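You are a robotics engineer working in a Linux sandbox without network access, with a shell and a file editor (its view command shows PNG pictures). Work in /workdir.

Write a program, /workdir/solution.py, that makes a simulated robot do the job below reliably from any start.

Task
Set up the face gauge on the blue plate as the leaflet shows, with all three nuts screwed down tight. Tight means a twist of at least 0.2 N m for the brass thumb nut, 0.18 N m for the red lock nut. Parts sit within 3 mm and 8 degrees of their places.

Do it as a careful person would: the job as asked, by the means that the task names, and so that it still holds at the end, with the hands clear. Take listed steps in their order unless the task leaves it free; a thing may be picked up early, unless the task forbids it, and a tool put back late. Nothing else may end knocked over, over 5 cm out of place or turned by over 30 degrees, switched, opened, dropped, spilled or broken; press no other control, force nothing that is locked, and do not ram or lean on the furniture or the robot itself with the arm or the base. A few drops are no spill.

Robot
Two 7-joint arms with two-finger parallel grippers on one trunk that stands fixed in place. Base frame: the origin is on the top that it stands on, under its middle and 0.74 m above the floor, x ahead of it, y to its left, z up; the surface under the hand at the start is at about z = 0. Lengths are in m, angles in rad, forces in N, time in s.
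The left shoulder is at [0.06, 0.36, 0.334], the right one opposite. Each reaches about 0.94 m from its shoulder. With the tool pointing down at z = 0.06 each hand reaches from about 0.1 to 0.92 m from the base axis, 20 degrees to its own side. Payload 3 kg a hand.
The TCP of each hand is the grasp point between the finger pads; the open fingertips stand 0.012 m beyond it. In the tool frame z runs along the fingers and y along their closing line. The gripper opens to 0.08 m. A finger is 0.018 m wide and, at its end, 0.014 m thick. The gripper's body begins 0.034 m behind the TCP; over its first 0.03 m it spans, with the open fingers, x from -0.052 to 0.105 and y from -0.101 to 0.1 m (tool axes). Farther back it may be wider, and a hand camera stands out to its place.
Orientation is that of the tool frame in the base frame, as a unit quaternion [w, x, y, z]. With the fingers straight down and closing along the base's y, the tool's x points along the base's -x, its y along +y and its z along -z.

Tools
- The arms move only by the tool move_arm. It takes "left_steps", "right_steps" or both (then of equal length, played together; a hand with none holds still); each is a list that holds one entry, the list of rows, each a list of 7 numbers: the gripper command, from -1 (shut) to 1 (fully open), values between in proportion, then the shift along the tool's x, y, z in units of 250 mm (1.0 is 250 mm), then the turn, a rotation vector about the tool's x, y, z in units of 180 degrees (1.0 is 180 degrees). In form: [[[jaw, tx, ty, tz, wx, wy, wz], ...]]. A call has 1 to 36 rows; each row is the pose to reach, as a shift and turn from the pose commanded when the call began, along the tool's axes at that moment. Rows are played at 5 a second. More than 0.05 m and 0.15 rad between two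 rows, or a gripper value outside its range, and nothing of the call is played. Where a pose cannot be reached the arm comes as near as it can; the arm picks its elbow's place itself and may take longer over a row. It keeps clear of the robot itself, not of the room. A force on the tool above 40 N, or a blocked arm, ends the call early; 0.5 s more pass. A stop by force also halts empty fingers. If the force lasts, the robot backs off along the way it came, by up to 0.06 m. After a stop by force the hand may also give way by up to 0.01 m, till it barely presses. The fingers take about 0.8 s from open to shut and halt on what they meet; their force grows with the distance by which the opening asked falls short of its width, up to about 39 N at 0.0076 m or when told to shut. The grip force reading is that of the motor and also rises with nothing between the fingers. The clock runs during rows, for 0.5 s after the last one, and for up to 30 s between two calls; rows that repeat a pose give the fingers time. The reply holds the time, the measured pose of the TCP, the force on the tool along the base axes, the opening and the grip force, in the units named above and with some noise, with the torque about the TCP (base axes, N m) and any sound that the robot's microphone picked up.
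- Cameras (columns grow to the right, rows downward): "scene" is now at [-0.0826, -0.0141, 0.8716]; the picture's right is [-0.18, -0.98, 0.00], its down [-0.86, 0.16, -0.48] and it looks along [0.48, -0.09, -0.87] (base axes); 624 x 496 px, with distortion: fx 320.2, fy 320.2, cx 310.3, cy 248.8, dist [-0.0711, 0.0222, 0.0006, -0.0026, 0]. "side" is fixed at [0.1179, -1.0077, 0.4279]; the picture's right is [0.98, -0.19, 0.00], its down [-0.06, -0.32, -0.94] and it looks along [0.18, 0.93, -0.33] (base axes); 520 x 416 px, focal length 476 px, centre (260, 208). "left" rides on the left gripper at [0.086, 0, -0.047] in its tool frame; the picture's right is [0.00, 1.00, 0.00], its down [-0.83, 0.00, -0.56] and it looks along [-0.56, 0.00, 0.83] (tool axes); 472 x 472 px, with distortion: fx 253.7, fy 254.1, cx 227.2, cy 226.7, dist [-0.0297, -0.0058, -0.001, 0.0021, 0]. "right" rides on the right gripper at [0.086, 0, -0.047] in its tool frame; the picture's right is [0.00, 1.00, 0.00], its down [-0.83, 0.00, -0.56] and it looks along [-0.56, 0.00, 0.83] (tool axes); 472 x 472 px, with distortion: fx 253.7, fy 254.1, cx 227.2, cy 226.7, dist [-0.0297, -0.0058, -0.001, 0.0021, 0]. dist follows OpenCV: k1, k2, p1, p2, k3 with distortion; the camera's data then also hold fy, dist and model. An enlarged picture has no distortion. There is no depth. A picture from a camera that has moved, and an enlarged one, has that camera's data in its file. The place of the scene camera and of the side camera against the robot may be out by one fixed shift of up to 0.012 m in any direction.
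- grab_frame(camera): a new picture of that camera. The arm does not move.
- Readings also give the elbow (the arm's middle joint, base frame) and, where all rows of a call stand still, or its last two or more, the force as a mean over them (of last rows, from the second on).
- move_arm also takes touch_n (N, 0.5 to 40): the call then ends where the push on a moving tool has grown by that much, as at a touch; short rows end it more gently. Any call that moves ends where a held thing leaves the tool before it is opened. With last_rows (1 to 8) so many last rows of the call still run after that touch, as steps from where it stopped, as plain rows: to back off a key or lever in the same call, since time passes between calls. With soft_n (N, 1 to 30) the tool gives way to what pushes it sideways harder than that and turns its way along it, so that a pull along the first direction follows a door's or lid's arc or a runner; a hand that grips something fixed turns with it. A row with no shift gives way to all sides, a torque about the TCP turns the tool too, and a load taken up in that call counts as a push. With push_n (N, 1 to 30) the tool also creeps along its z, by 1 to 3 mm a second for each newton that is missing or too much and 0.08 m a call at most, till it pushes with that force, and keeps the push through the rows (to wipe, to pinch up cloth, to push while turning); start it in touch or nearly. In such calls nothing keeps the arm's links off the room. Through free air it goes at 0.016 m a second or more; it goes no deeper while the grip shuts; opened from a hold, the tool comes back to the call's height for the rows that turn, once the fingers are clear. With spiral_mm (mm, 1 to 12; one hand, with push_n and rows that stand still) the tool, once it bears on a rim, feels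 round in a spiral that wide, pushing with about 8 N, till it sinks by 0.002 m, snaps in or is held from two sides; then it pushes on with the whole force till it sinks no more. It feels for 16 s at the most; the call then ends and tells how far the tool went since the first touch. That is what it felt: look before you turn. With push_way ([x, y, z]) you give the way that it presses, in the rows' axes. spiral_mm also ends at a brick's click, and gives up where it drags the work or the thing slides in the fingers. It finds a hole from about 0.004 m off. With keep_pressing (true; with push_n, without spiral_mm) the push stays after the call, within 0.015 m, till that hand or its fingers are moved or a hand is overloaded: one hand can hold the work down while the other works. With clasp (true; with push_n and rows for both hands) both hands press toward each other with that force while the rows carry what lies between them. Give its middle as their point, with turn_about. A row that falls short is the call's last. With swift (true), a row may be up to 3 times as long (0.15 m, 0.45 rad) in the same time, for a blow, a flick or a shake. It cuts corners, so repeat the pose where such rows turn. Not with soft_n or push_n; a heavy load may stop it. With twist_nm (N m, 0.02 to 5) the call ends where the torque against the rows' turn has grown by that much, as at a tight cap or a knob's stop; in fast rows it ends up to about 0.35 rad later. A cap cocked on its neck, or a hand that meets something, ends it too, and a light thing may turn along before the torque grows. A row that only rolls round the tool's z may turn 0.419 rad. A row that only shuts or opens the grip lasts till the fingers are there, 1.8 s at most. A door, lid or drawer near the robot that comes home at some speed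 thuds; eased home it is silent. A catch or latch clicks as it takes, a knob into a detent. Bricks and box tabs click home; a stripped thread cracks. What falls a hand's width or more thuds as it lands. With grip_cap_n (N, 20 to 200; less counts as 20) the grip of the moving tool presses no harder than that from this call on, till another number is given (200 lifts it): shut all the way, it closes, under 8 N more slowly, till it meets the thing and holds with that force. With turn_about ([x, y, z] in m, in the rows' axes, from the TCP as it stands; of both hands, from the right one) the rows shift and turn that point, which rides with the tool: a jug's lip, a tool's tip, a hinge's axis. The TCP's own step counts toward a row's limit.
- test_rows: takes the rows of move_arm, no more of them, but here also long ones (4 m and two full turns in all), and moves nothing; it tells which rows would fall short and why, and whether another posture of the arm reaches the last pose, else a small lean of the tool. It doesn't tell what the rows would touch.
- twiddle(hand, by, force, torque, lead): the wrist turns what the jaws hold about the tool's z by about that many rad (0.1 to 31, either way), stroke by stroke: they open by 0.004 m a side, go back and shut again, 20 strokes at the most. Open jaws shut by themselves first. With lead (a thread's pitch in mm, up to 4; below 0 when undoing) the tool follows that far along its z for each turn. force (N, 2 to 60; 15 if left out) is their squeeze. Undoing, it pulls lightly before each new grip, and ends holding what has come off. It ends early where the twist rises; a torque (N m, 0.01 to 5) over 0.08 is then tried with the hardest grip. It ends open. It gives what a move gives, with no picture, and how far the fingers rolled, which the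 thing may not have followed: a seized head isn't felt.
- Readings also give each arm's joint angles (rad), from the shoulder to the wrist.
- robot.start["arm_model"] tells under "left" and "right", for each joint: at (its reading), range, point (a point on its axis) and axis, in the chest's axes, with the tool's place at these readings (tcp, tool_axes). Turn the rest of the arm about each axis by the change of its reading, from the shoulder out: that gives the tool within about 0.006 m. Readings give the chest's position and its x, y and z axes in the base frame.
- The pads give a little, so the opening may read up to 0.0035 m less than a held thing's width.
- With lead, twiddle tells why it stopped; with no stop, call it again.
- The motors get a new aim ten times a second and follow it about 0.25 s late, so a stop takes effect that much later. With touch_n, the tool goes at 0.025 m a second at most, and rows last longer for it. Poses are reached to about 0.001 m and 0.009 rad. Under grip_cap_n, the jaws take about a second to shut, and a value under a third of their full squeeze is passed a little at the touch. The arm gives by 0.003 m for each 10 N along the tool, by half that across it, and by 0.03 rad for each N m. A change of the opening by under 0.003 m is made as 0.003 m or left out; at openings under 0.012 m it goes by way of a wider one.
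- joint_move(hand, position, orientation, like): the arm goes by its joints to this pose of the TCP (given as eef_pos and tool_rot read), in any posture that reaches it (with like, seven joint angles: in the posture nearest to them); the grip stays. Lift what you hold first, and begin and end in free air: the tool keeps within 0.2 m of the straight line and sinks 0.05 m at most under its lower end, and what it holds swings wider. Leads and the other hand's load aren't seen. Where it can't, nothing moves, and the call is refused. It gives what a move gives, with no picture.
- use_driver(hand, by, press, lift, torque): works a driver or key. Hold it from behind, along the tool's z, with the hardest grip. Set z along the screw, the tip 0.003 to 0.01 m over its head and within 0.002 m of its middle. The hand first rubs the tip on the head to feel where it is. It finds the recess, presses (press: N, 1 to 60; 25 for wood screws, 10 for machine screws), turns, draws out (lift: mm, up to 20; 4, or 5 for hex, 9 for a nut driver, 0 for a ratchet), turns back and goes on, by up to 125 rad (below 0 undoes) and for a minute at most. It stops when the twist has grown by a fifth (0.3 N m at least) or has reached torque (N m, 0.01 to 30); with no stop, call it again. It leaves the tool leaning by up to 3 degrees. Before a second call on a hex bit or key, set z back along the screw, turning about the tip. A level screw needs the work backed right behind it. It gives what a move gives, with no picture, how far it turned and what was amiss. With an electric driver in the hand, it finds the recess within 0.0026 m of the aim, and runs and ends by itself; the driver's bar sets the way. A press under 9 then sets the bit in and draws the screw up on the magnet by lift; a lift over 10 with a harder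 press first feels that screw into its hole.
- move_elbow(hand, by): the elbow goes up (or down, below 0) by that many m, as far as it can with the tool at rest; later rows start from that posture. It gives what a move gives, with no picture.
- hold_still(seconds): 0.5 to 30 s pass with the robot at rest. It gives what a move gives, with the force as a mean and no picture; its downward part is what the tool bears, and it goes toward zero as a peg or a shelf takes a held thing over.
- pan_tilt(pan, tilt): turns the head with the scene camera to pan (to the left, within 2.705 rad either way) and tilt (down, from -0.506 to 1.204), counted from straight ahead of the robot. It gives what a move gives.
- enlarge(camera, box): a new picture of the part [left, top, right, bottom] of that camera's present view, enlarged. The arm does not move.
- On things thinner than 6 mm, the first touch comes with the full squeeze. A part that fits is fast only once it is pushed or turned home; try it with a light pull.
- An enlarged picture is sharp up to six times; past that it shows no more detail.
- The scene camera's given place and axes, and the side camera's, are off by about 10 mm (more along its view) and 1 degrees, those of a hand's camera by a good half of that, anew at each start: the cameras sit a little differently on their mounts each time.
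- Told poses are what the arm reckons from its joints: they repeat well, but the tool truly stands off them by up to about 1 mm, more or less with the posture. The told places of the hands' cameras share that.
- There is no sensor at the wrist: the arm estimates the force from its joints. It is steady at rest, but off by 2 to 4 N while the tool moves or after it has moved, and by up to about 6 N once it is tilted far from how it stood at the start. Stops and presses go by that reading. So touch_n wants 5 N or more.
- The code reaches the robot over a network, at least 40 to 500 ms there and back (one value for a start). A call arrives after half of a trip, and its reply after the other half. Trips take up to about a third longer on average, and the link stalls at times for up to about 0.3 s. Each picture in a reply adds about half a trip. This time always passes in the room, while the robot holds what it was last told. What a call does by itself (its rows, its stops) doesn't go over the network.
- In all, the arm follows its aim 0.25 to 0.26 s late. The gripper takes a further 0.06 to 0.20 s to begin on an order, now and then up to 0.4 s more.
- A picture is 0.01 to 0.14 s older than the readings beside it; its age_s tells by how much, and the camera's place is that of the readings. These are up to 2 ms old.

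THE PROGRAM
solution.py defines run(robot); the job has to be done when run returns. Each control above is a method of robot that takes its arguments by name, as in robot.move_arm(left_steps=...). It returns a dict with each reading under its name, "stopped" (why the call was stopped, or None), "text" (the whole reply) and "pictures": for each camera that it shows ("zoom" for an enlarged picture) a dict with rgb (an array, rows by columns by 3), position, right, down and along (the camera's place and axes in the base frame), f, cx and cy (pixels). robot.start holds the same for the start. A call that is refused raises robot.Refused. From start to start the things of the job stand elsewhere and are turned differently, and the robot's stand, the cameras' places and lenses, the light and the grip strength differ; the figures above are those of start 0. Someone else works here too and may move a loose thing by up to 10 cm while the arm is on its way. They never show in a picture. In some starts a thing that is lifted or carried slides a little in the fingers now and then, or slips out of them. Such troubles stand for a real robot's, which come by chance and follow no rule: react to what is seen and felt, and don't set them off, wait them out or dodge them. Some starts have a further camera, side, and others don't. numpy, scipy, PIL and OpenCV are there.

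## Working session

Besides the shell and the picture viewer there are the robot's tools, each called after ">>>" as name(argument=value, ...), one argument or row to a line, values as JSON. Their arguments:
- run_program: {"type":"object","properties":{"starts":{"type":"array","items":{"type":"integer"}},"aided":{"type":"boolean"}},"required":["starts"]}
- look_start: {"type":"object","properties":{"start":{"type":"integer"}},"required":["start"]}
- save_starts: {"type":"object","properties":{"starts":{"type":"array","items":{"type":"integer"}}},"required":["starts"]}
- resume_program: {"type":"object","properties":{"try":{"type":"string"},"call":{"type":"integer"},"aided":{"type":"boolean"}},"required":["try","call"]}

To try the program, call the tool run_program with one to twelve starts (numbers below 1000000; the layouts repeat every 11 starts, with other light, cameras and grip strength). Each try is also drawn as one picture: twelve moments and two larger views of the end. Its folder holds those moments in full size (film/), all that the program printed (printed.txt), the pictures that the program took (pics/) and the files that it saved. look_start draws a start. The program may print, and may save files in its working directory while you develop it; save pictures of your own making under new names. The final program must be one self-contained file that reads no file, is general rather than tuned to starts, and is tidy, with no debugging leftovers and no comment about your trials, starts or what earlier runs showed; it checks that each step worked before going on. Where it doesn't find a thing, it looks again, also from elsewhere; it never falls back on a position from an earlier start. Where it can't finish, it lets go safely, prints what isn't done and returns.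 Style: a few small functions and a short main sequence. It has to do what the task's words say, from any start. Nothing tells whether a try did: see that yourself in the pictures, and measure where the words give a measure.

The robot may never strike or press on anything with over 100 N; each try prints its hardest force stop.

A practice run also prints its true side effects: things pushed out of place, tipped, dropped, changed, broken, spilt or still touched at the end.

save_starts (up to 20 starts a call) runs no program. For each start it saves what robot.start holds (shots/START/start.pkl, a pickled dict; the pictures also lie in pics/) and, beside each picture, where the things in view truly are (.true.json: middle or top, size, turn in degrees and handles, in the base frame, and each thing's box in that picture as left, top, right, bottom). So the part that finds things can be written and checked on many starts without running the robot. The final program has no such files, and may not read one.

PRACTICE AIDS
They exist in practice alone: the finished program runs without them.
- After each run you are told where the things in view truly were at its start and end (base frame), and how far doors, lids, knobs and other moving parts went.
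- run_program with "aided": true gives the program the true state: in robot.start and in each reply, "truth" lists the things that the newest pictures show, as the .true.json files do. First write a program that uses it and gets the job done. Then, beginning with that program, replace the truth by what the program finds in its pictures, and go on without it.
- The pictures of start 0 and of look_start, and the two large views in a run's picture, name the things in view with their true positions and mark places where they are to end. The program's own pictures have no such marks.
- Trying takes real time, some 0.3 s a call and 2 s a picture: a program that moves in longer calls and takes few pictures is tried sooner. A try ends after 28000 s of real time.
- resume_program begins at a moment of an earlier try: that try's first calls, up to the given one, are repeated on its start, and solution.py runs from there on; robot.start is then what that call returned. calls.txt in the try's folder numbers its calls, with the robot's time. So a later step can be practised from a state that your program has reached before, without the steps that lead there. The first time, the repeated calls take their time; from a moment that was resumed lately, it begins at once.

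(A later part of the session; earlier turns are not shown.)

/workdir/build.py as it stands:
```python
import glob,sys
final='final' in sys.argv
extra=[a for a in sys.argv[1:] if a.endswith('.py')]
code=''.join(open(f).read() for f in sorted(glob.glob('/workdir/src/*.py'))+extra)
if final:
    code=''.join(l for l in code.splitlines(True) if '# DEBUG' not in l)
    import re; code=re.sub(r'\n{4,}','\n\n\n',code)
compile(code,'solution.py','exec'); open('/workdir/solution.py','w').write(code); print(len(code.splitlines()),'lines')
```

```bash
cut -c1-900 /tmp/m1.txt; echo ------; cut -c1-900 /tmp/m2.txt; ls /tmp/bash_jobs.1000/5c665ed83111; cat /tmp/bash_jobs.1000/5c665ed83111/rc; ps aux | grep mock | head
```

```text
L4 s21 OK 242 s [2, 5, 4, 20, 10, 5, 17, 6, 3, 6, 13, 10, 2, 72, 66] {'move': 263, 'joint': 130, 'head': 2} 
    ['hand-over button', 'button: the button is not in the fingers', 'hand-over button', 'red nut: the red nut is not in the fingers', 'hand-over red nut', 'red nut: the red nut is not in the fingers', 'hand-over red nut'] 
    ['slip button [ 0.218 -0.029  0.012] [ 0.  0. -1.] *1', 'laid clamp [ 0.34  -0.3    0.006] 0.2 *1', 'laid dial [ 0.37  -0.27   0.015] 0.2 *1', 'slip red nut [ 0.42  -0.004  0.008] [ 0.  0. -1.] *1', 'HAND HIT left [ 0.377 -0.009  0.117] -1.4 *1', 'slip red nut [0.473 0.099 0.013] [1. 0. 0.] *1', 'laid red nut [0.46  0.33  0.013] 0.2 *1']
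L0 s31 OK 98 s [2, 9, 5, 6, 7, 4, 5, 12, 16, 2, 14, 16] {'move': 145, 'joint': 71, 'head': 1} 
    ['red nut: the red nut is not where it was seen'] 
    ['moved button [ 0.188 -0.106  0.012] *1', 'moved red nut [ 0.467 -0.283  0.008] *1']
L2 s31 OK 508 s [2, 333, 7, 8, 7, 24, 43, 13, 10, 48, 4, 9] {'move': 264, 'joint': 171, 'head': 3} 
    ['pilot: the pilot is not in the fingers', 'pilot: the brass nut is not in the fingers', 'hand-over pilot', 'pilot: the pilot is not in the fingers', 'hand-over pilot', 'pilot: the right arm found no way', 'clamp: the clamp is not in the fingers', 'hand-over clamp', 'clamp: the clamp is not in the fingers', 'hand-over clamp', 'clamp: the clamp is not where it was seen', 'hand-over clamp', 'clamp: the clamp is not in the fingers', 'hand-over clamp', 'clamp: the clamp is not in the fingers', 'column: the column is not in the fingers', 'hand-over column', 'column: the other hand cannot come to the part', 'hand-over column', 'column: the column is not in the fingers', 'hand-over column', 'column: the column is not in the fingers'] 
    ['moved clamp [0.501 0.019 0.006] *1', 'slip pilot [0.232 0.022 0.012] [1. 0. 0.] *1', 'slip brass nut [ 0.322 -0.15   0.008] [0. 0. 1.] *1', 'laid red nut [ 0.46  -0.18   0.008] 0.2 *1', 'drag pilot [0.191 0.005 0.012] *1', 'slip pilot [ 0.257 -0.019  0.012] [1. 0. 0.] *1', 'short left [0.295 0.09  0.068] *1', 'slip clamp [ 0.382 -0.072  0.006] [ 0.  0. -1.] *2', 'moved clamp [ 0.447 -0.     0.006] *1', 'slip clamp [ 0.252 -0.032  0.011] [ 0. -1.  0.] *1', 'moved clamp [ 0.251 -0.041  0.006] *1', 'slip clamp [0.414 0.06  0.005] [0. 0. 1.] *1', 'laid clamp [ 0.19  -0.12   0.006] 0.2 *1', 'slip column [0.427 0.056 0.01 ] [1. 0. 0.] *1', 'slip column [ 0.266 -0.025  0.01 ] [1. 0. 0.] *2']
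L4 s31 OK 242 s [2, 8, 11, 19, 9, 1, 13, 9, 9, 2, 66, 94] {'move': 222, 'joint': 129, 'head': 3} 
    ['ring: the ring is not in the fingers', 'sleeve: the sleeve is not where it was seen', 'hand-over sleeve', 'clamp: the clamp is not in the fingers', 'hand-over clamp', 'dial: the dial is not in the fingers', 'red nut: the r*3', 'hand-over red nut', 'red nut: the red nut is not in the fingers', 'hand-over red nut', 'red nut: the r*2'] 
    ['slip ring [0.178 0.023 0.008] [0. 0. 1.] *1', 'moved sleeve [ 0.221 -0.137  0.009] *1', 'laid clamp [ 0.34  -0.3    0.006] 0.2 *1', 'slip clamp [ 0.319 -0.29   0.011] [0. 1. 0.] *1', 'moved red nut [ 0.128 -0.111  0.013] *1', 'slip dial [ 0.428 -0.061  0.015] [ 0.  -1.   0.2] *1', 'laid red nut [ 0.31  -0.21   0.013] 0.2 *1', 'slip red nut [ 0.426 -0.304  0.013] [1. 0. 0.] *3', 'moved red nut [ 0.433 -0.011  0.008] *1']
------
L1 s32 OK 165 s [2, 15, 4, 28, 5, 19, 27, 9, 19, 2, 21, 14] {'move': 208, 'joint': 127, 'head': 3} 
    ['pilot: the pilot is not in the fingers', 'hand-over sleeve', 'sleeve: the sleeve is not in the fingers', 'clamp: the clamp is not in the fingers', 'hand-over clamp', 'clamp: the cla*2', 'hand-over clamp', 'hand-over brass nut', 'dial: the dial is not in the fingers'] 
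    ['slip pilot [0.422 0.326 0.025] [0. 0. 1.] *1', 'moved brass nut [ 0.231 -0.072  0.008] *1', 'moved sleeve [ 0.215 -0.266  0.009] *1', 'slip sleeve [0.232 0.065 0.014] [0. 0. 1.] *1', 'slip clamp [0.444 0.053 0.011] [ 0. -1.  0.] *2', 'moved clamp [0.173 0.054 0.011] *1', 'slip dial [ 0.209 -0.105  0.015] [ 0.  -1.   0.2] *1']
L3 s32 OK 469 s [2, 170, 10, 16, 32, 7, 1, 44, 34, 121, 4, 27] {'move': 261, 'joint': 175, 'head': 3} 
    ['hand-over pilot', 'pilot: the pil*2', 'ring: the ring is not where it was seen', 'sleeve: the sleeve is not where it was seen', 'hand-over sleeve', 'sleeve: the sl*2', 'brass nut: the*2', 'hand-over brass nut', 'column: the column is not in the fingers', 'column: the left arm found no way', 'hand-over column', 'column: the column is not in the fingers', 'hand-over column', 'dial: the dial is not where it was seen', 'red nut: the red nut is not where it was seen', 'hand-over red nut'] 
    ['slip pilot [0.18  0.07  0.012] [1. 0. 0.] *1', 'moved sleeve [0.069 0.083 0.009] *1', 'moved ring [ 0.194 -0.293  0.008] *1', 'moved pilot [0.421 0.439 0.025] *1', 'moved brass nut [ 0.185 -0.237  0.013] *1', 'slip sleeve [ 0.285 -0.072  0.014] [0. 0. 1.] *2', 'slip brass nut [0.37  0.116 0.008] [0. 0. 1.] *2', 'laid brass nut [ 0.28  -0.18   0.013] 0.2 *1', 'slip column [0.415 0.057 0.01 ] [1. 0. 0.] *1', 'laid dial [ 0.31  -0.21   0.031] 0.2 *1', 'slip column [0.393 0.052 0.01 ] [1. 0. 0.] *1', 'moved column [0.434 0.039 0.01 ] *1', 'moved dial [ 0.262 -0.24   0.015] *3', 'moved red nut [ 0.073 -0.159  0.008] *1']
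L5 s32 OK 254 s [2, 79, 3, 6, 6, 20, 36, 35, 25, 1, 16, 25] {'move': 242, 'joint': 162, 'head': 6} 
    ['pilot: the pilot is not in the fingers', 'hand-over pilot', 'hand-over clamp', 'clamp: the clamp is not in the fingers', 'hand-over clamp', 'clamp: the clamp is not in the fingers', 'hand-over clamp', 'clamp: the clamp is not in the fingers', 'hand-over clamp', 'brass nut: the*2', 'hand-over brass nut', 'brass nut: the brass nut is not in the fingers', 'hand-over brass nut', 'dial: the dial*2'] 
    ['slip pilot [ 0.301 -0.244  0.025] [ 0.  0. -1.] *1', 'moved clamp [ 0.148 -0.014  0.011] *1', 'slip clamp [ 0.22  -0.059  0.011] [0. 1. 0.] *1', 'moved clamp [ 0.156 -0.096  0.011] *1', 'slip clamp [0.231 0.052 0.011] [0. 1. 0.] *1', 'slip clamp [ 0.19  -0.014  0.011] [0. 1. 0.] *1', 'moved brass nut [ 0.373 -0.203  0.008] *1', 'slip brass nut [ 0.447 -0.12   0.008] [0. 0. 1.] *2', 'moved brass nut [ 0.305 -0.343  0.008] *1', 'slip dial [ 0.175 -0.025  0.031] [-0.4  0.   0.9] *1', 'moved dial [ 0.159 -0.052  0.015] *1', 'slip dial [0.432 0.008 0.031] [-0.4  0.   0.9] *1', 'laid red nut [ 0.34  -0.27   0.008] 0.2 *1']
L7 s32 OK 247 s [2, 6, 76, 17, 98, 2, 5, 11, 11, 3, 3, 12] {'move': 245, 'joint': 154, 'head': 3} 
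    ['ring: the right arm found no way', 'ring: the ring is not in the fingers', 'hand-over ring', 'ring: the other hand cannot come to the part', 'hand-over ring', 'ring: the other hand cannot come to the part', 'hand-over ring', 'ring: the other hand cannot come to the part', 'ring: the ring*3', 'sleeve: the sl*8', 'hand-over sleeve', 'sleeve: the sleeve is not in the fingers', 'clamp: the clamp is not where it was seen', 'hand-over clamp'] 
    ['slip ring [ 0.028 -0.168  0.026] [1. 0. 0.] *1', 'moved clamp [ 0.106 -0.109  0.006] *1', 'laid ring [0.4   0.39  0.026] 0.2 *1', 'slip ring [0.575 0.419 0.026] [1. 0. 0.] *2', 'slip ring [0.431 0.177 0.008] [0. 0. 1.] *1', 'slip sleeve [0.238 0.161 0.014] [0. 0. 1.] *1', 'slip sleeve [ 0.195 -0.088  0.014] [0. 0. 1.] *1', 'slip sleeve [0.172 0.009 0.014] [0. 0. 1.] *1', 'slip sleeve [ 0.21  -0.065  0.014] [0. 0. 1.] *3', 'slip sleeve [0.649 0.243 0.014] [0. 0. 1.] *1', 'slip sleeve [ 0.184 -0.026  0.009] [1. 0. 0.] *2', 'moved clamp [ 0.261 -0.21   0.006] *1']
pid
stderr
stdout
waiter
agent    11700  0.0  0.0   4320  2668 ?        S    12:45   0:00 grep mockcat: /tmp/bash_jobs.1000/5c665ed83111/rc: No such file or directory
```

```bash
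cd /workdir && cp -r src dev/bak/src_$(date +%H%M) && python build.py final && python dev/lint.py; wc -l solution.py; diff solution.py dev/bak/solution_run032.py | head -220
```

```text
2268 lines
unused top []
attrs never read set()
longest [(27, 'pick'), (26, 'hand_over'), (23, 'get_bearings'), (23, 'bench_picture'), (22, 'solve_joints'), (22, 'install'), (21, 'shortest_chain'), (21, 'insert')]
widest [148, 147, 146, 144, 143, 142, 141, 140]
['    red, green, blue = np.moveaxis(np.log(cv2.GaussianBlur(rgb.astype(np.float32), (0, 0), 1.0) + 8), -1, 0)']
2268 solution.py
535,560d534
< def edge_strengths(view):
<     """For each of some directions, how clearly an edge across it shows at each pixel; with an empty border all round."""
<     strengths, (gx, gy) = [], view.slopes
<     for angle in np.arange(BINS) * math.pi / BINS:
<         c, s = math.cos(angle), math.sin(angle)
<         across, aside = (np.sqrt(np.square(slope).sum(-1)) for slope in (gx * c + gy * s, gy * c - gx * s))
<         strengths.append(np.pad(cv2.dilate(saturate(np.maximum(across - aside, 0)), np.ones((3, 3))), BORDER))
<     return np.array(strengths)
< 
< 
< def edge_samples(view, shape, T, covers=()):
<     """Indices into the edge strengths for some points of a model's outline: direction, row and column."""
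<     _, pixels, normals = view.edges(shape, T, covers)
<     stride = len(pixels) // 120 + 1
<     bins = np.round(np.arctan2(normals[::stride, 1], normals[::stride, 0]) * BINS / math.pi).astype(int) % BINS
<     return bins, *pixels[::stride, ::-1].round().astype(int).T
< 
< 
< def best_offset(strengths, samples, low, high, step=1):
<     """Score and offset, in pixels from low to high, at which the samples of an outline lie on the clearest edges."""
<     bins, v, u = samples
<     windows = sliding_window_view(strengths, np.maximum(high - low, 0)[::-1] + 1, (1, 2))[..., ::step, ::step]
<     _, score, _, offset = cv2.minMaxLoc(windows[bins, v + BORDER + low[1], u + BORDER + low[0]].sum(0) / (len(bins) + 12))
<     return score, low + step * np.array(offset)
< 
< 
578c552
<         self.padded, self.fine = edge_strengths(view), edge_strengths(self.sharp) if self.close else None
---
>         self.padded = np.zeros((BINS, *np.add(self.open.shape, 2 * BORDER)), np.float32)
580c554,558
<         self.strength *= self.open
---
>         gx, gy = view.slopes
>         for i, a in enumerate(np.arange(BINS) * math.pi / BINS):
>             c, s = math.cos(a), math.sin(a)
>             across, aside = (np.sqrt(np.square(slope).sum(-1)) for slope in (gx * c + gy * s, gy * c - gx * s))
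>             self.strength[i] = cv2.dilate(saturate(np.maximum(across - aside, 0)), np.ones((3, 3))) * self.open
609a588,594
>     def samples(self, shape, T, covers=()):
>         """Indices into the edge strengths for some points of a model's outline: direction, row and column."""
>         _, pixels, normals = self.view.edges(shape, T, covers)
>         stride = len(pixels) // 120 + 1
>         bins = np.round(np.arctan2(normals[::stride, 1], normals[::stride, 0]) * BINS / math.pi).astype(int) % BINS
>         return bins, *pixels[::stride, ::-1].round().astype(int).T
> 
614,615c599,600
<         _, v, u = samples = edge_samples(self.view, shape, T)
<         if len(u) < 8:
---
>         bins, v, u = self.samples(shape, T)
>         if len(bins) < 8:
617c602
<         grow = round(margin * self.view.scale(T[:3, 3]))
---
>         grow, step = round(margin * self.view.scale(T[:3, 3])), 1 + int(shape.radius > 0.02)
619,629c604,607
<         score, offset = best_offset(self.padded, samples, low, high, 1 + int(shape.radius > 0.02))
<         return score, shift(*np.subtract(*self.view.on_level([spot + offset, spot], middle[2]))) @ T
< 
<     def snapped(self, shape, T):
<         """Of all the poses that are a small level shift and turn away from T, the one whose outline lies on the clearest edges."""
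<         middle, reach, options = apply(T, shape.middle), np.array([16, 16]), []
<         for yaw in np.linspace(-4 * MM, 4 * MM, 11) / shape.radius:
<             turned = pose(middle) @ turn(yaw * Z) @ pose(-middle) @ T
<             score, offset = best_offset(self.fine, edge_samples(self.sharp, shape, turned, self.known), -reach, reach)
<             options.append((score, pose(self.sharp.on_level(self.sharp.project(middle) + offset, middle[2]) - middle) @ turned))
<         return max(options, key=lambda option: option[0])[1]
---
>         windows = sliding_window_view(self.padded, np.maximum(high - low, 0)[::-1] + 1, (1, 2))[..., ::step, ::step]
>         scores = windows[bins, v + BORDER + low[1], u + BORDER + low[0]].sum(0) / (len(bins) + 12)
>         _, score, _, offset = cv2.minMaxLoc(scores)
>         return score, shift(*np.subtract(*self.view.on_level([spot + low + step * np.array(offset), spot], middle[2]))) @ T
643,644c621
<         chosen = {*firsts.values(), *range(min(8 if self.close else 3, len(rough)))}
<         return [option for i in chosen if rough[i][0] > max(0.3, 0.7 * rough[0][0])
---
>         return [option for i in {*firsts.values(), 1, 2} if i < len(rough) and rough[i][0] > max(0.3, 0.7 * rough[0][0])
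662d638
<         fits.append(fit([self.sharp], shape, self.snapped(shape, T), slack, (3, 2, 2), self.known))
667c643
<         fresh = self.strength[edge_samples(self.view, kind.shape, T, self.known)]
---
>         fresh = self.strength[self.samples(kind.shape, T, self.known)]
1667,1673d1642
< def same_hold(bench, thing, hold):
<     """A hold set right for where the thing really lies, with the hand turned no more than need be; or None."""
<     station = own_station(bench, thing)
<     station.costs = np.array([gap(T @ hold.grip.tool, hold.tool)[1] for T in station.poses])
<     return station.hold(hold.arm, hold.grip, hold.cost + 2)
< 
< 
1868c1837
< def close_on(arm, thing, grip):
---
> def close_on(arm, thing, width):
1871,1872c1840,1841
<     if not arm.spans(grip.width):
<         arm.set_jaws(max(arm.width, grip.width) + 8 * MM)
---
>     if not arm.spans(width):
>         arm.set_jaws(max(arm.width, width) + 8 * MM)
1875,1876c1844
<     arm.load, arm.span = thing, grip.width
<     thing.in_hand = thing.kind.nearest(inverse(arm.tool) @ thing.pose, inverse(grip.tool))
---
>     arm.load, arm.span, thing.in_hand = thing, width, inverse(arm.tool) @ thing.pose
1914c1882
<         hold = as_expected and same_hold(bench, thing, last) or plan()
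---
>         hold = as_expected and own_station(bench, thing).hold(arm, last.grip, last.cost + 2) or plan()
1928c1896
<     close_on(arm, thing, hold.grip)
---
>     close_on(arm, thing, hold.grip.width)
2075,2077c2043,2045
<     shallower = (take._replace(tool=take.tool @ shift(z=-back * MM)) for back in (0, 0.7, 1.4, 2.1))
<     T, take = giver.tool @ thing.in_hand, next((grip for grip in shallower if crowding(held_grip(giver), grip) < np.inf), None)
<     posture = take and bench.obstacles(taker).posture(taker, T @ take.tool @ shift(z=-LOOK_BACK), T @ take.tool, hands=False)
---
>     T = giver.tool @ thing.in_hand
>     way = [T @ take.tool @ shift(z=-back) for back in (LOOK_BACK, 0)]
>     posture = crowding(held_grip(giver), take) < np.inf and bench.obstacles(taker).posture(taker, *way, hands=False)
2089c2057
<     close_on(taker, thing, take)
---
>     close_on(taker, thing, take.width)
```

```bash
cd /workdir && kill -- -$(cat /tmp/bash_jobs.1000/5c665ed83111/pid); sleep 1; cut -c1-300 /tmp/m1.txt | grep '^L'; cut -c1-300 /tmp/m2.txt | grep '^L'; cp solution.py dev/bak/solution_run_next.py; sed -n 1,420p solution.py
```

```text
L4 s21 OK 242 s [2, 5, 4, 20, 10, 5, 17, 6, 3, 6, 13, 10, 2, 72, 66] {'move': 263, 'joint': 130, 'head': 2} 
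L0 s31 OK 98 s [2, 9, 5, 6, 7, 4, 5, 12, 16, 2, 14, 16] {'move': 145, 'joint': 71, 'head': 1} 
L2 s31 OK 508 s [2, 333, 7, 8, 7, 24, 43, 13, 10, 48, 4, 9] {'move': 264, 'joint': 171, 'head': 3} 
L4 s31 OK 242 s [2, 8, 11, 19, 9, 1, 13, 9, 9, 2, 66, 94] {'move': 222, 'joint': 129, 'head': 3} 
L1 s32 OK 165 s [2, 15, 4, 28, 5, 19, 27, 9, 19, 2, 21, 14] {'move': 208, 'joint': 127, 'head': 3} 
L3 s32 OK 469 s [2, 170, 10, 16, 32, 7, 1, 44, 34, 121, 4, 27] {'move': 261, 'joint': 175, 'head': 3} 
L5 s32 OK 254 s [2, 79, 3, 6, 6, 20, 36, 35, 25, 1, 16, 25] {'move': 242, 'joint': 162, 'head': 6} 
L7 s32 OK 247 s [2, 6, 76, 17, 98, 2, 5, 11, 11, 3, 3, 12] {'move': 245, 'joint': 154, 'head': 3} 
"""Builds the face gauge on the blue plate, part by part in the order of the leaflet.

Every thing has a small solid model. The models are matched to the edges in the pictures, which gives
the poses of the things and the true mounts of the cameras. Grips and arm postures are chosen against
a point cloud of what was seen, and each step is checked by eye and by touch before the next begins.
"""
import collections
import copy
import functools
import itertools
import math

import cv2
import numpy as np
from numpy.lib.stride_tricks import sliding_window_view
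from scipy.optimize import least_squares
from scipy.sparse.csgraph import dijkstra
from scipy.spatial import ConvexHull, cKDTree
from scipy.spatial.transform import Rotation

MM = 0.001
DEG = math.pi / 180
X, Y, Z = np.eye(3)
RANDOM = np.random.default_rng(0)


class Trouble(Exception):
    """A step that did not work out."""


class Slid(Trouble):
    """A thing that the fingers now hold by another part of it."""


class Lost(Trouble):
    """A thing that is no longer where it was thought to be."""

    def __init__(self, thing, near, message):
        super().__init__(message)
        self.thing, self.near = thing, np.array(near)


# ---------------------------------------------------------------- poses

def pose(position=(0, 0, 0), rotation=None):
    T = np.eye(4)
    T[:3, 3] = position
    if rotation is not None:
        T[:3, :3] = rotation
    return T


def shift(x=0.0, y=0.0, z=0.0):
    return pose((x, y, z))


def turn(vector):
    return pose(rotation=cv2.Rodrigues(np.asarray(vector, float))[0])


def rotvec(T):
    return Rotation.from_matrix(T[:3, :3]).as_rotvec()


def inverse(T):
    return pose(-T[:3, :3].T @ T[:3, 3], T[:3, :3].T)


def apply(T, points):
    return np.asarray(points) @ T[:3, :3].T + T[:3, 3]


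def unit(v):
    return v / np.maximum(np.linalg.norm(v, axis=-1, keepdims=True), 1e-12)


def nudge(T, step):
    """T shifted by step[:3] and turned about its own origin by step[3:], both in the outer axes."""
    return pose(T[:3, 3] + step[:3], turn(step[3:])[:3, :3] @ T[:3, :3])


def change(A, B):
    """The step for which nudge(A, step) is B."""
    return np.r_[B[:3, 3] - A[:3, 3], rotvec(B @ inverse(A))]


def gap(A, B):
    """Distance and angle between two poses."""
    step = change(A, B)
    return np.linalg.norm(step[:3]), np.linalg.norm(step[3:])


def angle(a, b):
    return math.acos(np.clip(unit(a) @ unit(b), -1, 1))


def swing(a, b):
    """The least turn that takes direction a to direction b."""
    axis = np.cross(a, b)
    if np.linalg.norm(axis) < 1e-9:
        axis = np.cross(a, X if abs(a[0]) < 0.9 else Y)
    return turn(unit(axis) * angle(a, b))


def heading(T):
    return math.atan2(T[1, 0], T[0, 0])


# ---------------------------------------------------------------- solid models

def block(x, y, z):
    """Corners of a box, from its three ranges in mm."""
    return np.array(list(itertools.product(x, y, z))) * MM


def circle(radius, z, at=(0, 0), sides=32):
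    a = np.arange(sides) * 2 * math.pi / sides
    return np.c_[at[0] + radius * np.cos(a), at[1] + radius * np.sin(a), np.full(sides, z)] * MM


def square(half, z, at=(0, 0)):
    return np.array([(at[0] + i * half, at[1] + j * half, z) for i, j in ((1, 1), (-1, 1), (-1, -1), (1, -1))]) * MM


def lathe(*profile, at=(0, 0), sides=32):
    """Corners of a round solid, from (radius, z) pairs in mm."""
    return np.vstack([circle(radius, z, at, sides) for radius, z in profile])


def along(a, b, step):
    count = max(1, round(np.linalg.norm(b - a) / step))
    return a + np.outer((np.arange(count) + 0.5) / count, b - a)


class Shape:
    """A union of convex solids, with the rims of holes drawn on it as (corners, outward normal)."""

    def __init__(self, solids, rims=(), step=1.5 * MM, spacing=3 * MM):
        self.solids, self.corners = solids, np.vstack(solids)
        self.middle = (self.corners.min(0) + self.corners.max(0)) / 2
        self.boxes = np.array([(corners.min(0), corners.max(0)) for corners in solids])
        self.radius = np.linalg.norm(self.corners - self.middle, axis=1).max()
        self.planes, edges, skin = [], [], []
        for corners in solids:
            hull = ConvexHull(corners)
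            self.planes.append(np.unique(hull.equations.round(6), axis=0))
            edges += self._hull_edges(hull)
            skin += [self._face_points(corners[face], spacing / 2) for face in hull.simplices]
        for loop, normal in rims:
            edges += [(a, b, normal, normal, True) for a, b in zip(loop, np.roll(loop, 1, 0))]
        rows = [np.r_[p, unit(b - a), n1, n2, sharp] for a, b, n1, n2, sharp in edges for p in along(a, b, step)]
        self.points, self.tangents, self.side1, self.side2, sharp = np.split(np.array(rows), [3, 6, 9, 12], axis=1)
        self.sharp = sharp[:, 0] > 0
        self.cloud = np.vstack([thin_out(self.corners, spacing / 3), thin_out(np.vstack([self.points[self.sharp]] + skin), spacing)])

    @staticmethod
    def _hull_edges(hull):
        edges = []
        for i, j in np.ndindex(hull.neighbors.shape):
            other = hull.neighbors[i, j]
            n1, n2 = hull.equations[i, :3], hull.equations[other, :3]
            if other > i and n1 @ n2 < 0.9999:
                a, b = hull.points[np.delete(hull.simplices[i], j)]
                edges.append((a, b, n1, n2, n1 @ n2 < 0.92))
        return edges

    @staticmethod
    def _face_points(triangle, spacing):
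        count = int(np.linalg.norm(triangle - np.roll(triangle, 1, 0), axis=1).max() / spacing) + 1
        i, j = np.triu_indices(count + 1)
        return np.c_[i, j - i, count - j] / count @ triangle

    def distance(self, points):
        """About how far the points are from the shape; below zero inside it."""
        return np.min([(points @ planes[:, :3].T + planes[:, 3]).max(1) for planes in self.planes], 0)

    def blocks(self, points, eye):
        """Which of the points this shape hides from the eye (all in the shape's frame)."""
        hidden = np.zeros(len(points), bool)
        rays = unit(eye - points)
        for planes in self.planes:
            rate = rays @ planes[:, :3].T + 1e-12
            reach = -(points @ planes[:, :3].T + planes[:, 3] + 0.15 * MM) / rate
            enter = np.where(rate < 0, reach, 0).max(1, initial=0)
            hidden |= enter < np.where(rate > 0, reach, np.inf).min(1)
        return hidden

    def outline(self, eye):
        """Indices of the edge points that show from the eye."""
        rays = eye - self.points
        faces1, faces2 = (rays * self.side1).sum(1) > 0, (rays * self.side2).sum(1) > 0
        index = np.flatnonzero((faces1 != faces2) | (faces1 & self.sharp))
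        return index[~self.blocks(self.points[index], eye)]


def thin_out(points, spacing):
    """The highest of the points in each cell of a grid."""
    points = points[np.argsort(-points[:, 2], kind="stable")]
    cells = np.floor(points / spacing + 0.5).astype(np.int64) + 2 ** 19
    return points[np.unique(cells @ [2 ** 40, 2 ** 20, 1], return_index=True)[1]]


def clearance(shape, T, others):
    """About how near a shape at T comes to any of the (shape, pose) pairs; below zero if they overlap."""
    gaps = [other.distance(apply(inverse(place) @ T, shape.cloud)).min() for other, place in others
            if np.linalg.norm(apply(T, shape.middle) - apply(place, other.middle)) < shape.radius + other.radius + 0.03]
    return min(gaps, default=0.03)


# The plate's frame is on its top face at the centre hole, x toward the square socket.
BUTTON_HOLES = [(19.5 * math.cos(a), 19.5 * math.sin(a)) for a in (0, 120 * DEG, -120 * DEG)]
STUDS, PINS, SOCKET = [(0, 50), (0, -50)], [(0, 70), (0, -70)], (77, 0)
PLATE_TOP = 22 * MM
PLATE = Shape([block((-44.85, 99.75), (-94.7, 94.7), (-21.8, 0))]
              + [lathe((4, 0), (4, 49.9), (2.7, 51.4), at=at, sides=16) for at in STUDS]
              + [lathe((2.95, 0), (2.95, 38.8), (1.9, 40), at=at, sides=16) for at in PINS]
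              + [lathe((4.9, 0), (4.9, 4), at=at, sides=8) for at in itertools.product((-35.9, 90.8), (-85.7, 85.7))],
              [(circle(6.06, 0), Z), (square(6.12, 0, SOCKET), Z)] + [(circle(4.07, 0, at), Z) for at in BUTTON_HOLES],
              spacing=4 * MM)
LABEL = Shape([block((-45.3, -44.9), (-35.5, 35.5), (-19.5, -5))], step=3 * MM)

# The parts stand in their frames as they do on the plate; z = 0 is the face that they rest on there.
BUTTON = Shape([lathe((2.7, -12), (3.95, -10.75), (3.95, 0)), lathe((6.03, 0), (6.03, 11.2), (5.2, 12))], step=MM, spacing=2 * MM)
PILOT = Shape([lathe((3.9, -15.4), (5.9, -13.4), (5.9, 0)), lathe((12.23, 0), (12.23, 31.4), (9.8, 33.9))])
RING = Shape([lathe((25.3, 0), (26.05, 0.75), (26.05, 14.5), (25.3, 15.25), sides=48)],
             [(circle(13.5, 15.25), Z), (circle(13.5, 0), -Z)])
SLEEVE = Shape([lathe((8.5, 0), (9.03, 0.53), (9.03, 26.77), (8.5, 27.3))], [(circle(5.37, 27.3), Z), (circle(5.37, 0), -Z)], step=MM)
CLAMP = Shape([np.vstack([block((-28.8, 14.3), (-10.85, 10.85), (0, 11)), block((30.9,), (-5.95, 5.95), (0, 4.35))])],
              [(circle(radius, z, at), side) for radius, at in ((4.44, (0, 0)), (3.41, (-20, 0)))
               for z, side in ((11, Z), (0, -Z))])
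BRASS_NUT, RED_NUT = (Shape([lathe((collar, 0), (collar, 3.9)), lathe((knurl - 0.88, 3.9), (knurl, 4.78), (knurl, 14.12), (knurl - 0.88, 15))],
                            [(circle(bore, 15), Z), (circle(bore, 0), -Z)])
                      for collar, knurl, bore in ((9.13, 13.12, 4.3), (8.75, 12.62, 3.32)))
COLUMN = Shape([np.vstack([square(4.5, -17), square(5.95, -15.5), square(5.95, 0)]), block((-9.8, 9.8), (-9.8, 9.8), (0, 58.2)),
                np.vstack([square(5.95, 58.2), square(5.95, 69.9), square(4.4, 71.5)]),
                lathe((2.85, 71.5), (2.85, 83.4), (1.9, 84.4), sides=16)])
COLUMN_TIP = Shape(COLUMN.solids[-1:], step=0.5 * MM)
DIAL_HEAD = np.array([-57.4, 0, 40.85]) * MM
DIAL = Shape([block((-67, 13.9), (-11.7, 11.7), (0, 13.9)), lathe((20.7, -7.85), (20.7, 7.9))[:, [2, 0, 1]] + DIAL_HEAD,
              lathe((3.95, -14.1), (3.95, 20.2), at=(-57.4, 0), sides=16), lathe((1.85, -30.2), (1.85, -14.1), at=(-57.4, 0), sides=16)],
             [(square(6.75, 0), -Z), (square(6.75, 13.9), Z), (circle(18.6, -7.85)[:, [2, 0, 1]] + DIAL_HEAD, -X)])

# Things that only stand about; z = 0 is the table.
RACK = Shape([block((-49.8, 49.8), (-84.8, 84.8), (0, 22))],
             [(circle(4.07, 22, (-24.9, y)), Z) for y in (-20, 20, 59.7)] + [(circle(6.06, 22, (25, 44.9)), Z)], step=3 * MM)
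STAND = Shape([block((-49.7, 49.7), (-34.6, 34.6), (0, 7.8)), block((-24.8, 36.8), (-7, 7), (7.8, 42.4)),
               block((21, 30), (-4.5, 4.5), (42.4, 50))], step=3 * MM)
LEAFLET = Shape([np.vstack([block((0, 193), (-210, 210), (0,)), block((0,), (-210, 210), (3,)), block((134, 140), (-210, 210), (265,))])],
                step=5 * MM, spacing=6 * MM)

# The robot's mast and the foot of an arm, in the base frame and in the arm's own.
MAST = Shape([lathe((50, 0), (50, 49)), lathe((48, 49), (35, 88)), block((-115, 74), (-26.5, 26.5), (87, 107)),
              np.vstack([circle(16, 107), circle(18, 720, (-120, 0))])], step=0.005, spacing=0.005)
FOOT = Shape([np.vstack([circle(75, 0), circle(62, 140), block((-155, -20), (-100, 100), (0, 15)),
                         block((-125, -60), (-60, 60), (15, 125))])], step=0.02, spacing=0.01)
# The robot will not come closer than this to its own feet, or with one arm to the other.
# A thin wall keeps the arms from reaching round behind the mast.
GUARD = 28 * MM
GUARDED = {MAST: Shape([block((-450, -120), (-1, 1), (250, 650))], step=0.01, spacing=0.008),
           FOOT: Shape([lathe((74, 0), (74, 200))], step=0.02, spacing=0.008)}


def hand_boxes(opening):
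    """The boxes (low and high corner, tool frame) that make up a hand; the first two are the pads."""
    half = opening / MM / 2
    fingers = [((-9, half, -7), (9, half + 14.5, 12)), ((-10, half + 7, -20), (10, half + 24, -7)),
               ((-10.5, half + 10, -34), (10.5, half + 27, -20))]
    pairs = [box for low, high in fingers
             for box in ((low, high), ((low[0], -high[1], low[2]), (high[0], -low[1], high[2])))]
    body = [((-21, -101, -55), (21, 101, -34)), ((-30, -103, -105), (30, 103, -55)),
            ((-48, -48, -150), (48, 48, -100)), ((-32, -100, -140), (32, 100, -100)),
            ((-52, -30, -80), (-25, 30, -40)), ((25, -6, -100), (80, 6, -58)),
            ((74, -13, -75), (95, 13, -38)), ((74, -13, -75), (106, 13, -48))]
    return np.array(pairs + body) * MM


class Kind:
    """A kind of thing: its model, its paint, how many turns about z leave it the same, and which of its
    directions may point up: when it rests firmly, and when it is propped or poised."""

    def __init__(self, name, shape, paint, order, rests, others=()):
        self.name, self.shape, self.paint, self.order = name, shape, paint, order
        self.rests, self.ups = (list(unit(np.array(ups, float))) for ups in (rests, [*rests, *others]))

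    def lying(self, up, yaw, level=0.0):
        """Its pose over the origin when it rests on that level with that side up."""
        return shift(z=level - (self.shape.corners @ up).min()) @ turn(yaw * Z) @ swing(up, Z)

    def nearest(self, T, like):
        """Of the poses that are the same as T for this kind, the one that is turned most like the other."""
        R = (inverse(T) @ like)[:2, :2]
        spin, step = math.atan2(R[1, 0] - R[0, 1], R[0, 0] + R[1, 1]), 2 * math.pi / self.order
        return T @ turn((spin if self.order == ROUND else round(spin / step) * step) * Z)

    def yaws(self, up):
        if self.order == ROUND and abs(up[2]) > 0.99:
            return [0.0]
        return np.linspace(0, 2 * math.pi, max(16, round(self.shape.radius * 900)), endpoint=False)


ROUND = 24
KINDS = {kind.name: kind for kind in (
    Kind("rack", RACK, "grey", 1, [Z]),
    Kind("stand", STAND, "grey", 1, [Z]),
    Kind("dial", DIAL, "black", 1, [(0, 4.43, 1), (0, -4.43, 1), (-0.42, 0, 1)], [(-0.12, 0, 1), X, (-0.66, 0, -1)]),
    Kind("column", COLUMN, "silver", 4, [X], [Z]),
    Kind("ring", RING, "mirror", ROUND, [Z, X]),
    Kind("clamp", CLAMP, "black", 1, [Z, -Z, Y, -Y]),
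    Kind("pilot", PILOT, "black", ROUND, [Z, X, -Z], [(1.2, 0, 1)]),
    Kind("red nut", RED_NUT, "red", ROUND, [Z, -Z, X]),
    Kind("brass nut", BRASS_NUT, "brass", ROUND, [Z, -Z, X]),
    Kind("sleeve", SLEEVE, "silver", ROUND, [Z, X]),
    Kind("button", BUTTON, "silver", ROUND, [Z, X, -Z]))}
LOOKALIKES = [[KINDS[name] for name in names] for names in (
    ["rack"], ["stand"], ["dial"], ["column"], ["ring"], ["clamp", "pilot"], ["red nut"], ["brass nut"], ["sleeve", "button"])]
COUNTS = {"clamp": 2, "brass nut": 2, "sleeve": 2, "button": 3}
IN_RACK = shift(24.9 * MM, -14.7 * MM, 22 * MM)


# ---------------------------------------------------------------- pictures and edge matching

class View:
    """One undistorted picture with the pose of its camera."""

    def __init__(self, camera, picture, mount):
        self.camera, self.rgb = camera, np.asarray(picture["rgb"])
        self.f, self.centre = picture["f"], np.array([picture["cx"], picture["cy"]])
        axes = Rotation.from_matrix(np.c_[picture["right"], picture["down"], picture["along"]]).as_matrix()
        self.told = pose(picture["position"], axes)
        self.pose = self.told @ mount
        self.size = np.array(self.rgb.shape[1::-1])
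        self.covers, self.balls = [], []

    def slopes(self):
        """Gradients of the three colours over their local level: across the columns, then down the rows."""
        sharp, level = (cv2.GaussianBlur(self.rgb.astype(np.float32), (0, 0), blur) for blur in (0.9, 6))
        return [cv2.Sobel(sharp, -1, *order, scale=1 / 8) / (level + 25) for order in ((1, 0), (0, 1))]

    def reduced(self, factor):
        """The same picture with fewer pixels."""
        small = copy.copy(self)
        if factor < 0.9:
            vars(small).pop("slopes", None)
            small.rgb = cv2.resize(self.rgb, None, fx=factor, fy=factor, interpolation=cv2.INTER_AREA)
            small.f, small.centre = self.f * factor, (self.centre + 0.5) * factor - 0.5
            small.size = np.array(small.rgb.shape[1::-1])
        return small

    def within(self, frame):
        """The same picture, with its poses given in that frame."""
        local = copy.copy(self)
        local.pose, local.covers = inverse(frame) @ self.pose, [(shape, inverse(frame) @ T) for shape, T in self.covers]
        return local

    def project(self, points):
        local = apply(inverse(self.pose), points)
        return self.centre + self.f * local[..., :2] / np.maximum(local[..., 2:], 1e-3)

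    def rays(self, pixels):
        flat = (np.asarray(pixels, float) - self.centre) / self.f
        return unit(np.concatenate([flat, np.ones_like(flat[..., :1])], -1) @ self.pose[:3, :3].T)

    def on_level(self, pixels, z):
        rays = self.rays(pixels)
        return self.pose[:3, 3] + rays * (z - self.pose[2, 3]) / rays[..., 2:]

    def scale(self, point):
        """Pixels per metre at a point."""
        return self.f / max(1e-3, (point - self.pose[:3, 3]) @ self.pose[:3, 2])

    def inside(self, pixels, border=2):
        return ((pixels > border) & (pixels < self.size - 1 - border)).all(-1)

    def edges(self, shape, T, covers=()):
        """The model's edges that show: points in space, pixels and unit normals in the picture."""
        index = shape.outline(apply(inverse(T), self.pose[:3, 3]))
        points = apply(T, shape.points[index])
        pixels = self.project(points)
        run = self.project(points + 0.1 * MM * shape.tangents[index] @ T[:3, :3].T) - pixels
        keep = self.inside(pixels) & (np.linalg.norm(run, axis=1) > 0.02 * MM * self.scale(T[:3, 3]))
        keep[keep] = unhidden(points[keep], self.pose[:3, 3], [*self.covers, *covers])
        return points[keep], pixels[keep], unit(run[keep] @ [[0, 1], [-1, 0]])

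    def contrast(self, pixels, normals):
        """Strength of an edge with these normals at these pixels (rows: normals, columns: samples)."""
        u, v = np.moveaxis(pixels.astype(np.float32), -1, 0)
        gx, gy = (cv2.remap(slope, u, v, cv2.INTER_LINEAR) for slope in self.slopes)
        nx, ny = normals[:, None, None, 0], normals[:, None, None, 1]
        across, aside = np.linalg.norm(gx * nx + gy * ny, axis=-1), np.linalg.norm(gy * nx - gx * ny, axis=-1)
        return np.maximum(across - aside, 0)

    def match(self, shape, T, reach, covers=()):
        """For each model edge point, the picture's edge within reach pixels of it.

        Gives the points, the picture normals, the offsets along them and the weights."""
        points, pixels, normals = self.edges(shape, T, covers)
        if len(points) < 4:
            return points[:0], normals[:0], np.zeros(0), np.zeros(0)
        steps = np.arange(-math.ceil(reach) - 1, math.ceil(reach) + 1.01, 0.5 if reach < 4 else 1.0)
        power = self.contrast(pixels[:, None] + steps[:, None] * normals[:, None], normals)
        before, here, after = power[:, :-2], power[:, 1:-1], power[:, 2:]
        merit = saturate(here) * ((here >= before) & (here > after)) * np.exp(-(steps[1:-1] / reach) ** 2)
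        row, best = np.arange(len(points)), merit.argmax(1)
        bend = (before - 2 * here + after)[row, best]
        offset = steps[1 + best] + (steps[1] - steps[0]) * np.clip((after - before)[row, best] / (-2 * bend + 1e-9), -0.5, 0.5)
        return points, normals, offset, saturate(here[row, best]) * (merit[row, best] > 0)

    def sensitivity(self, points, normals, origin):
        """Pixels moved along the normals for a nudge of the points about origin."""
        local = apply(inverse(self.pose), points)
        depth = local[:, 2:]
        push = np.c_[normals, -(normals * local[:, :2]).sum(1, keepdims=True) / depth] * self.f / depth
        push = push @ self.pose[:3, :3].T
        return np.c_[push, np.cross(points - origin, push)]


def unhidden(points, eye, covers):
    """Which points none of the (shape, pose) pairs hides from the eye."""
    clear, rays = np.ones(len(points), bool), unit(points - eye)
```

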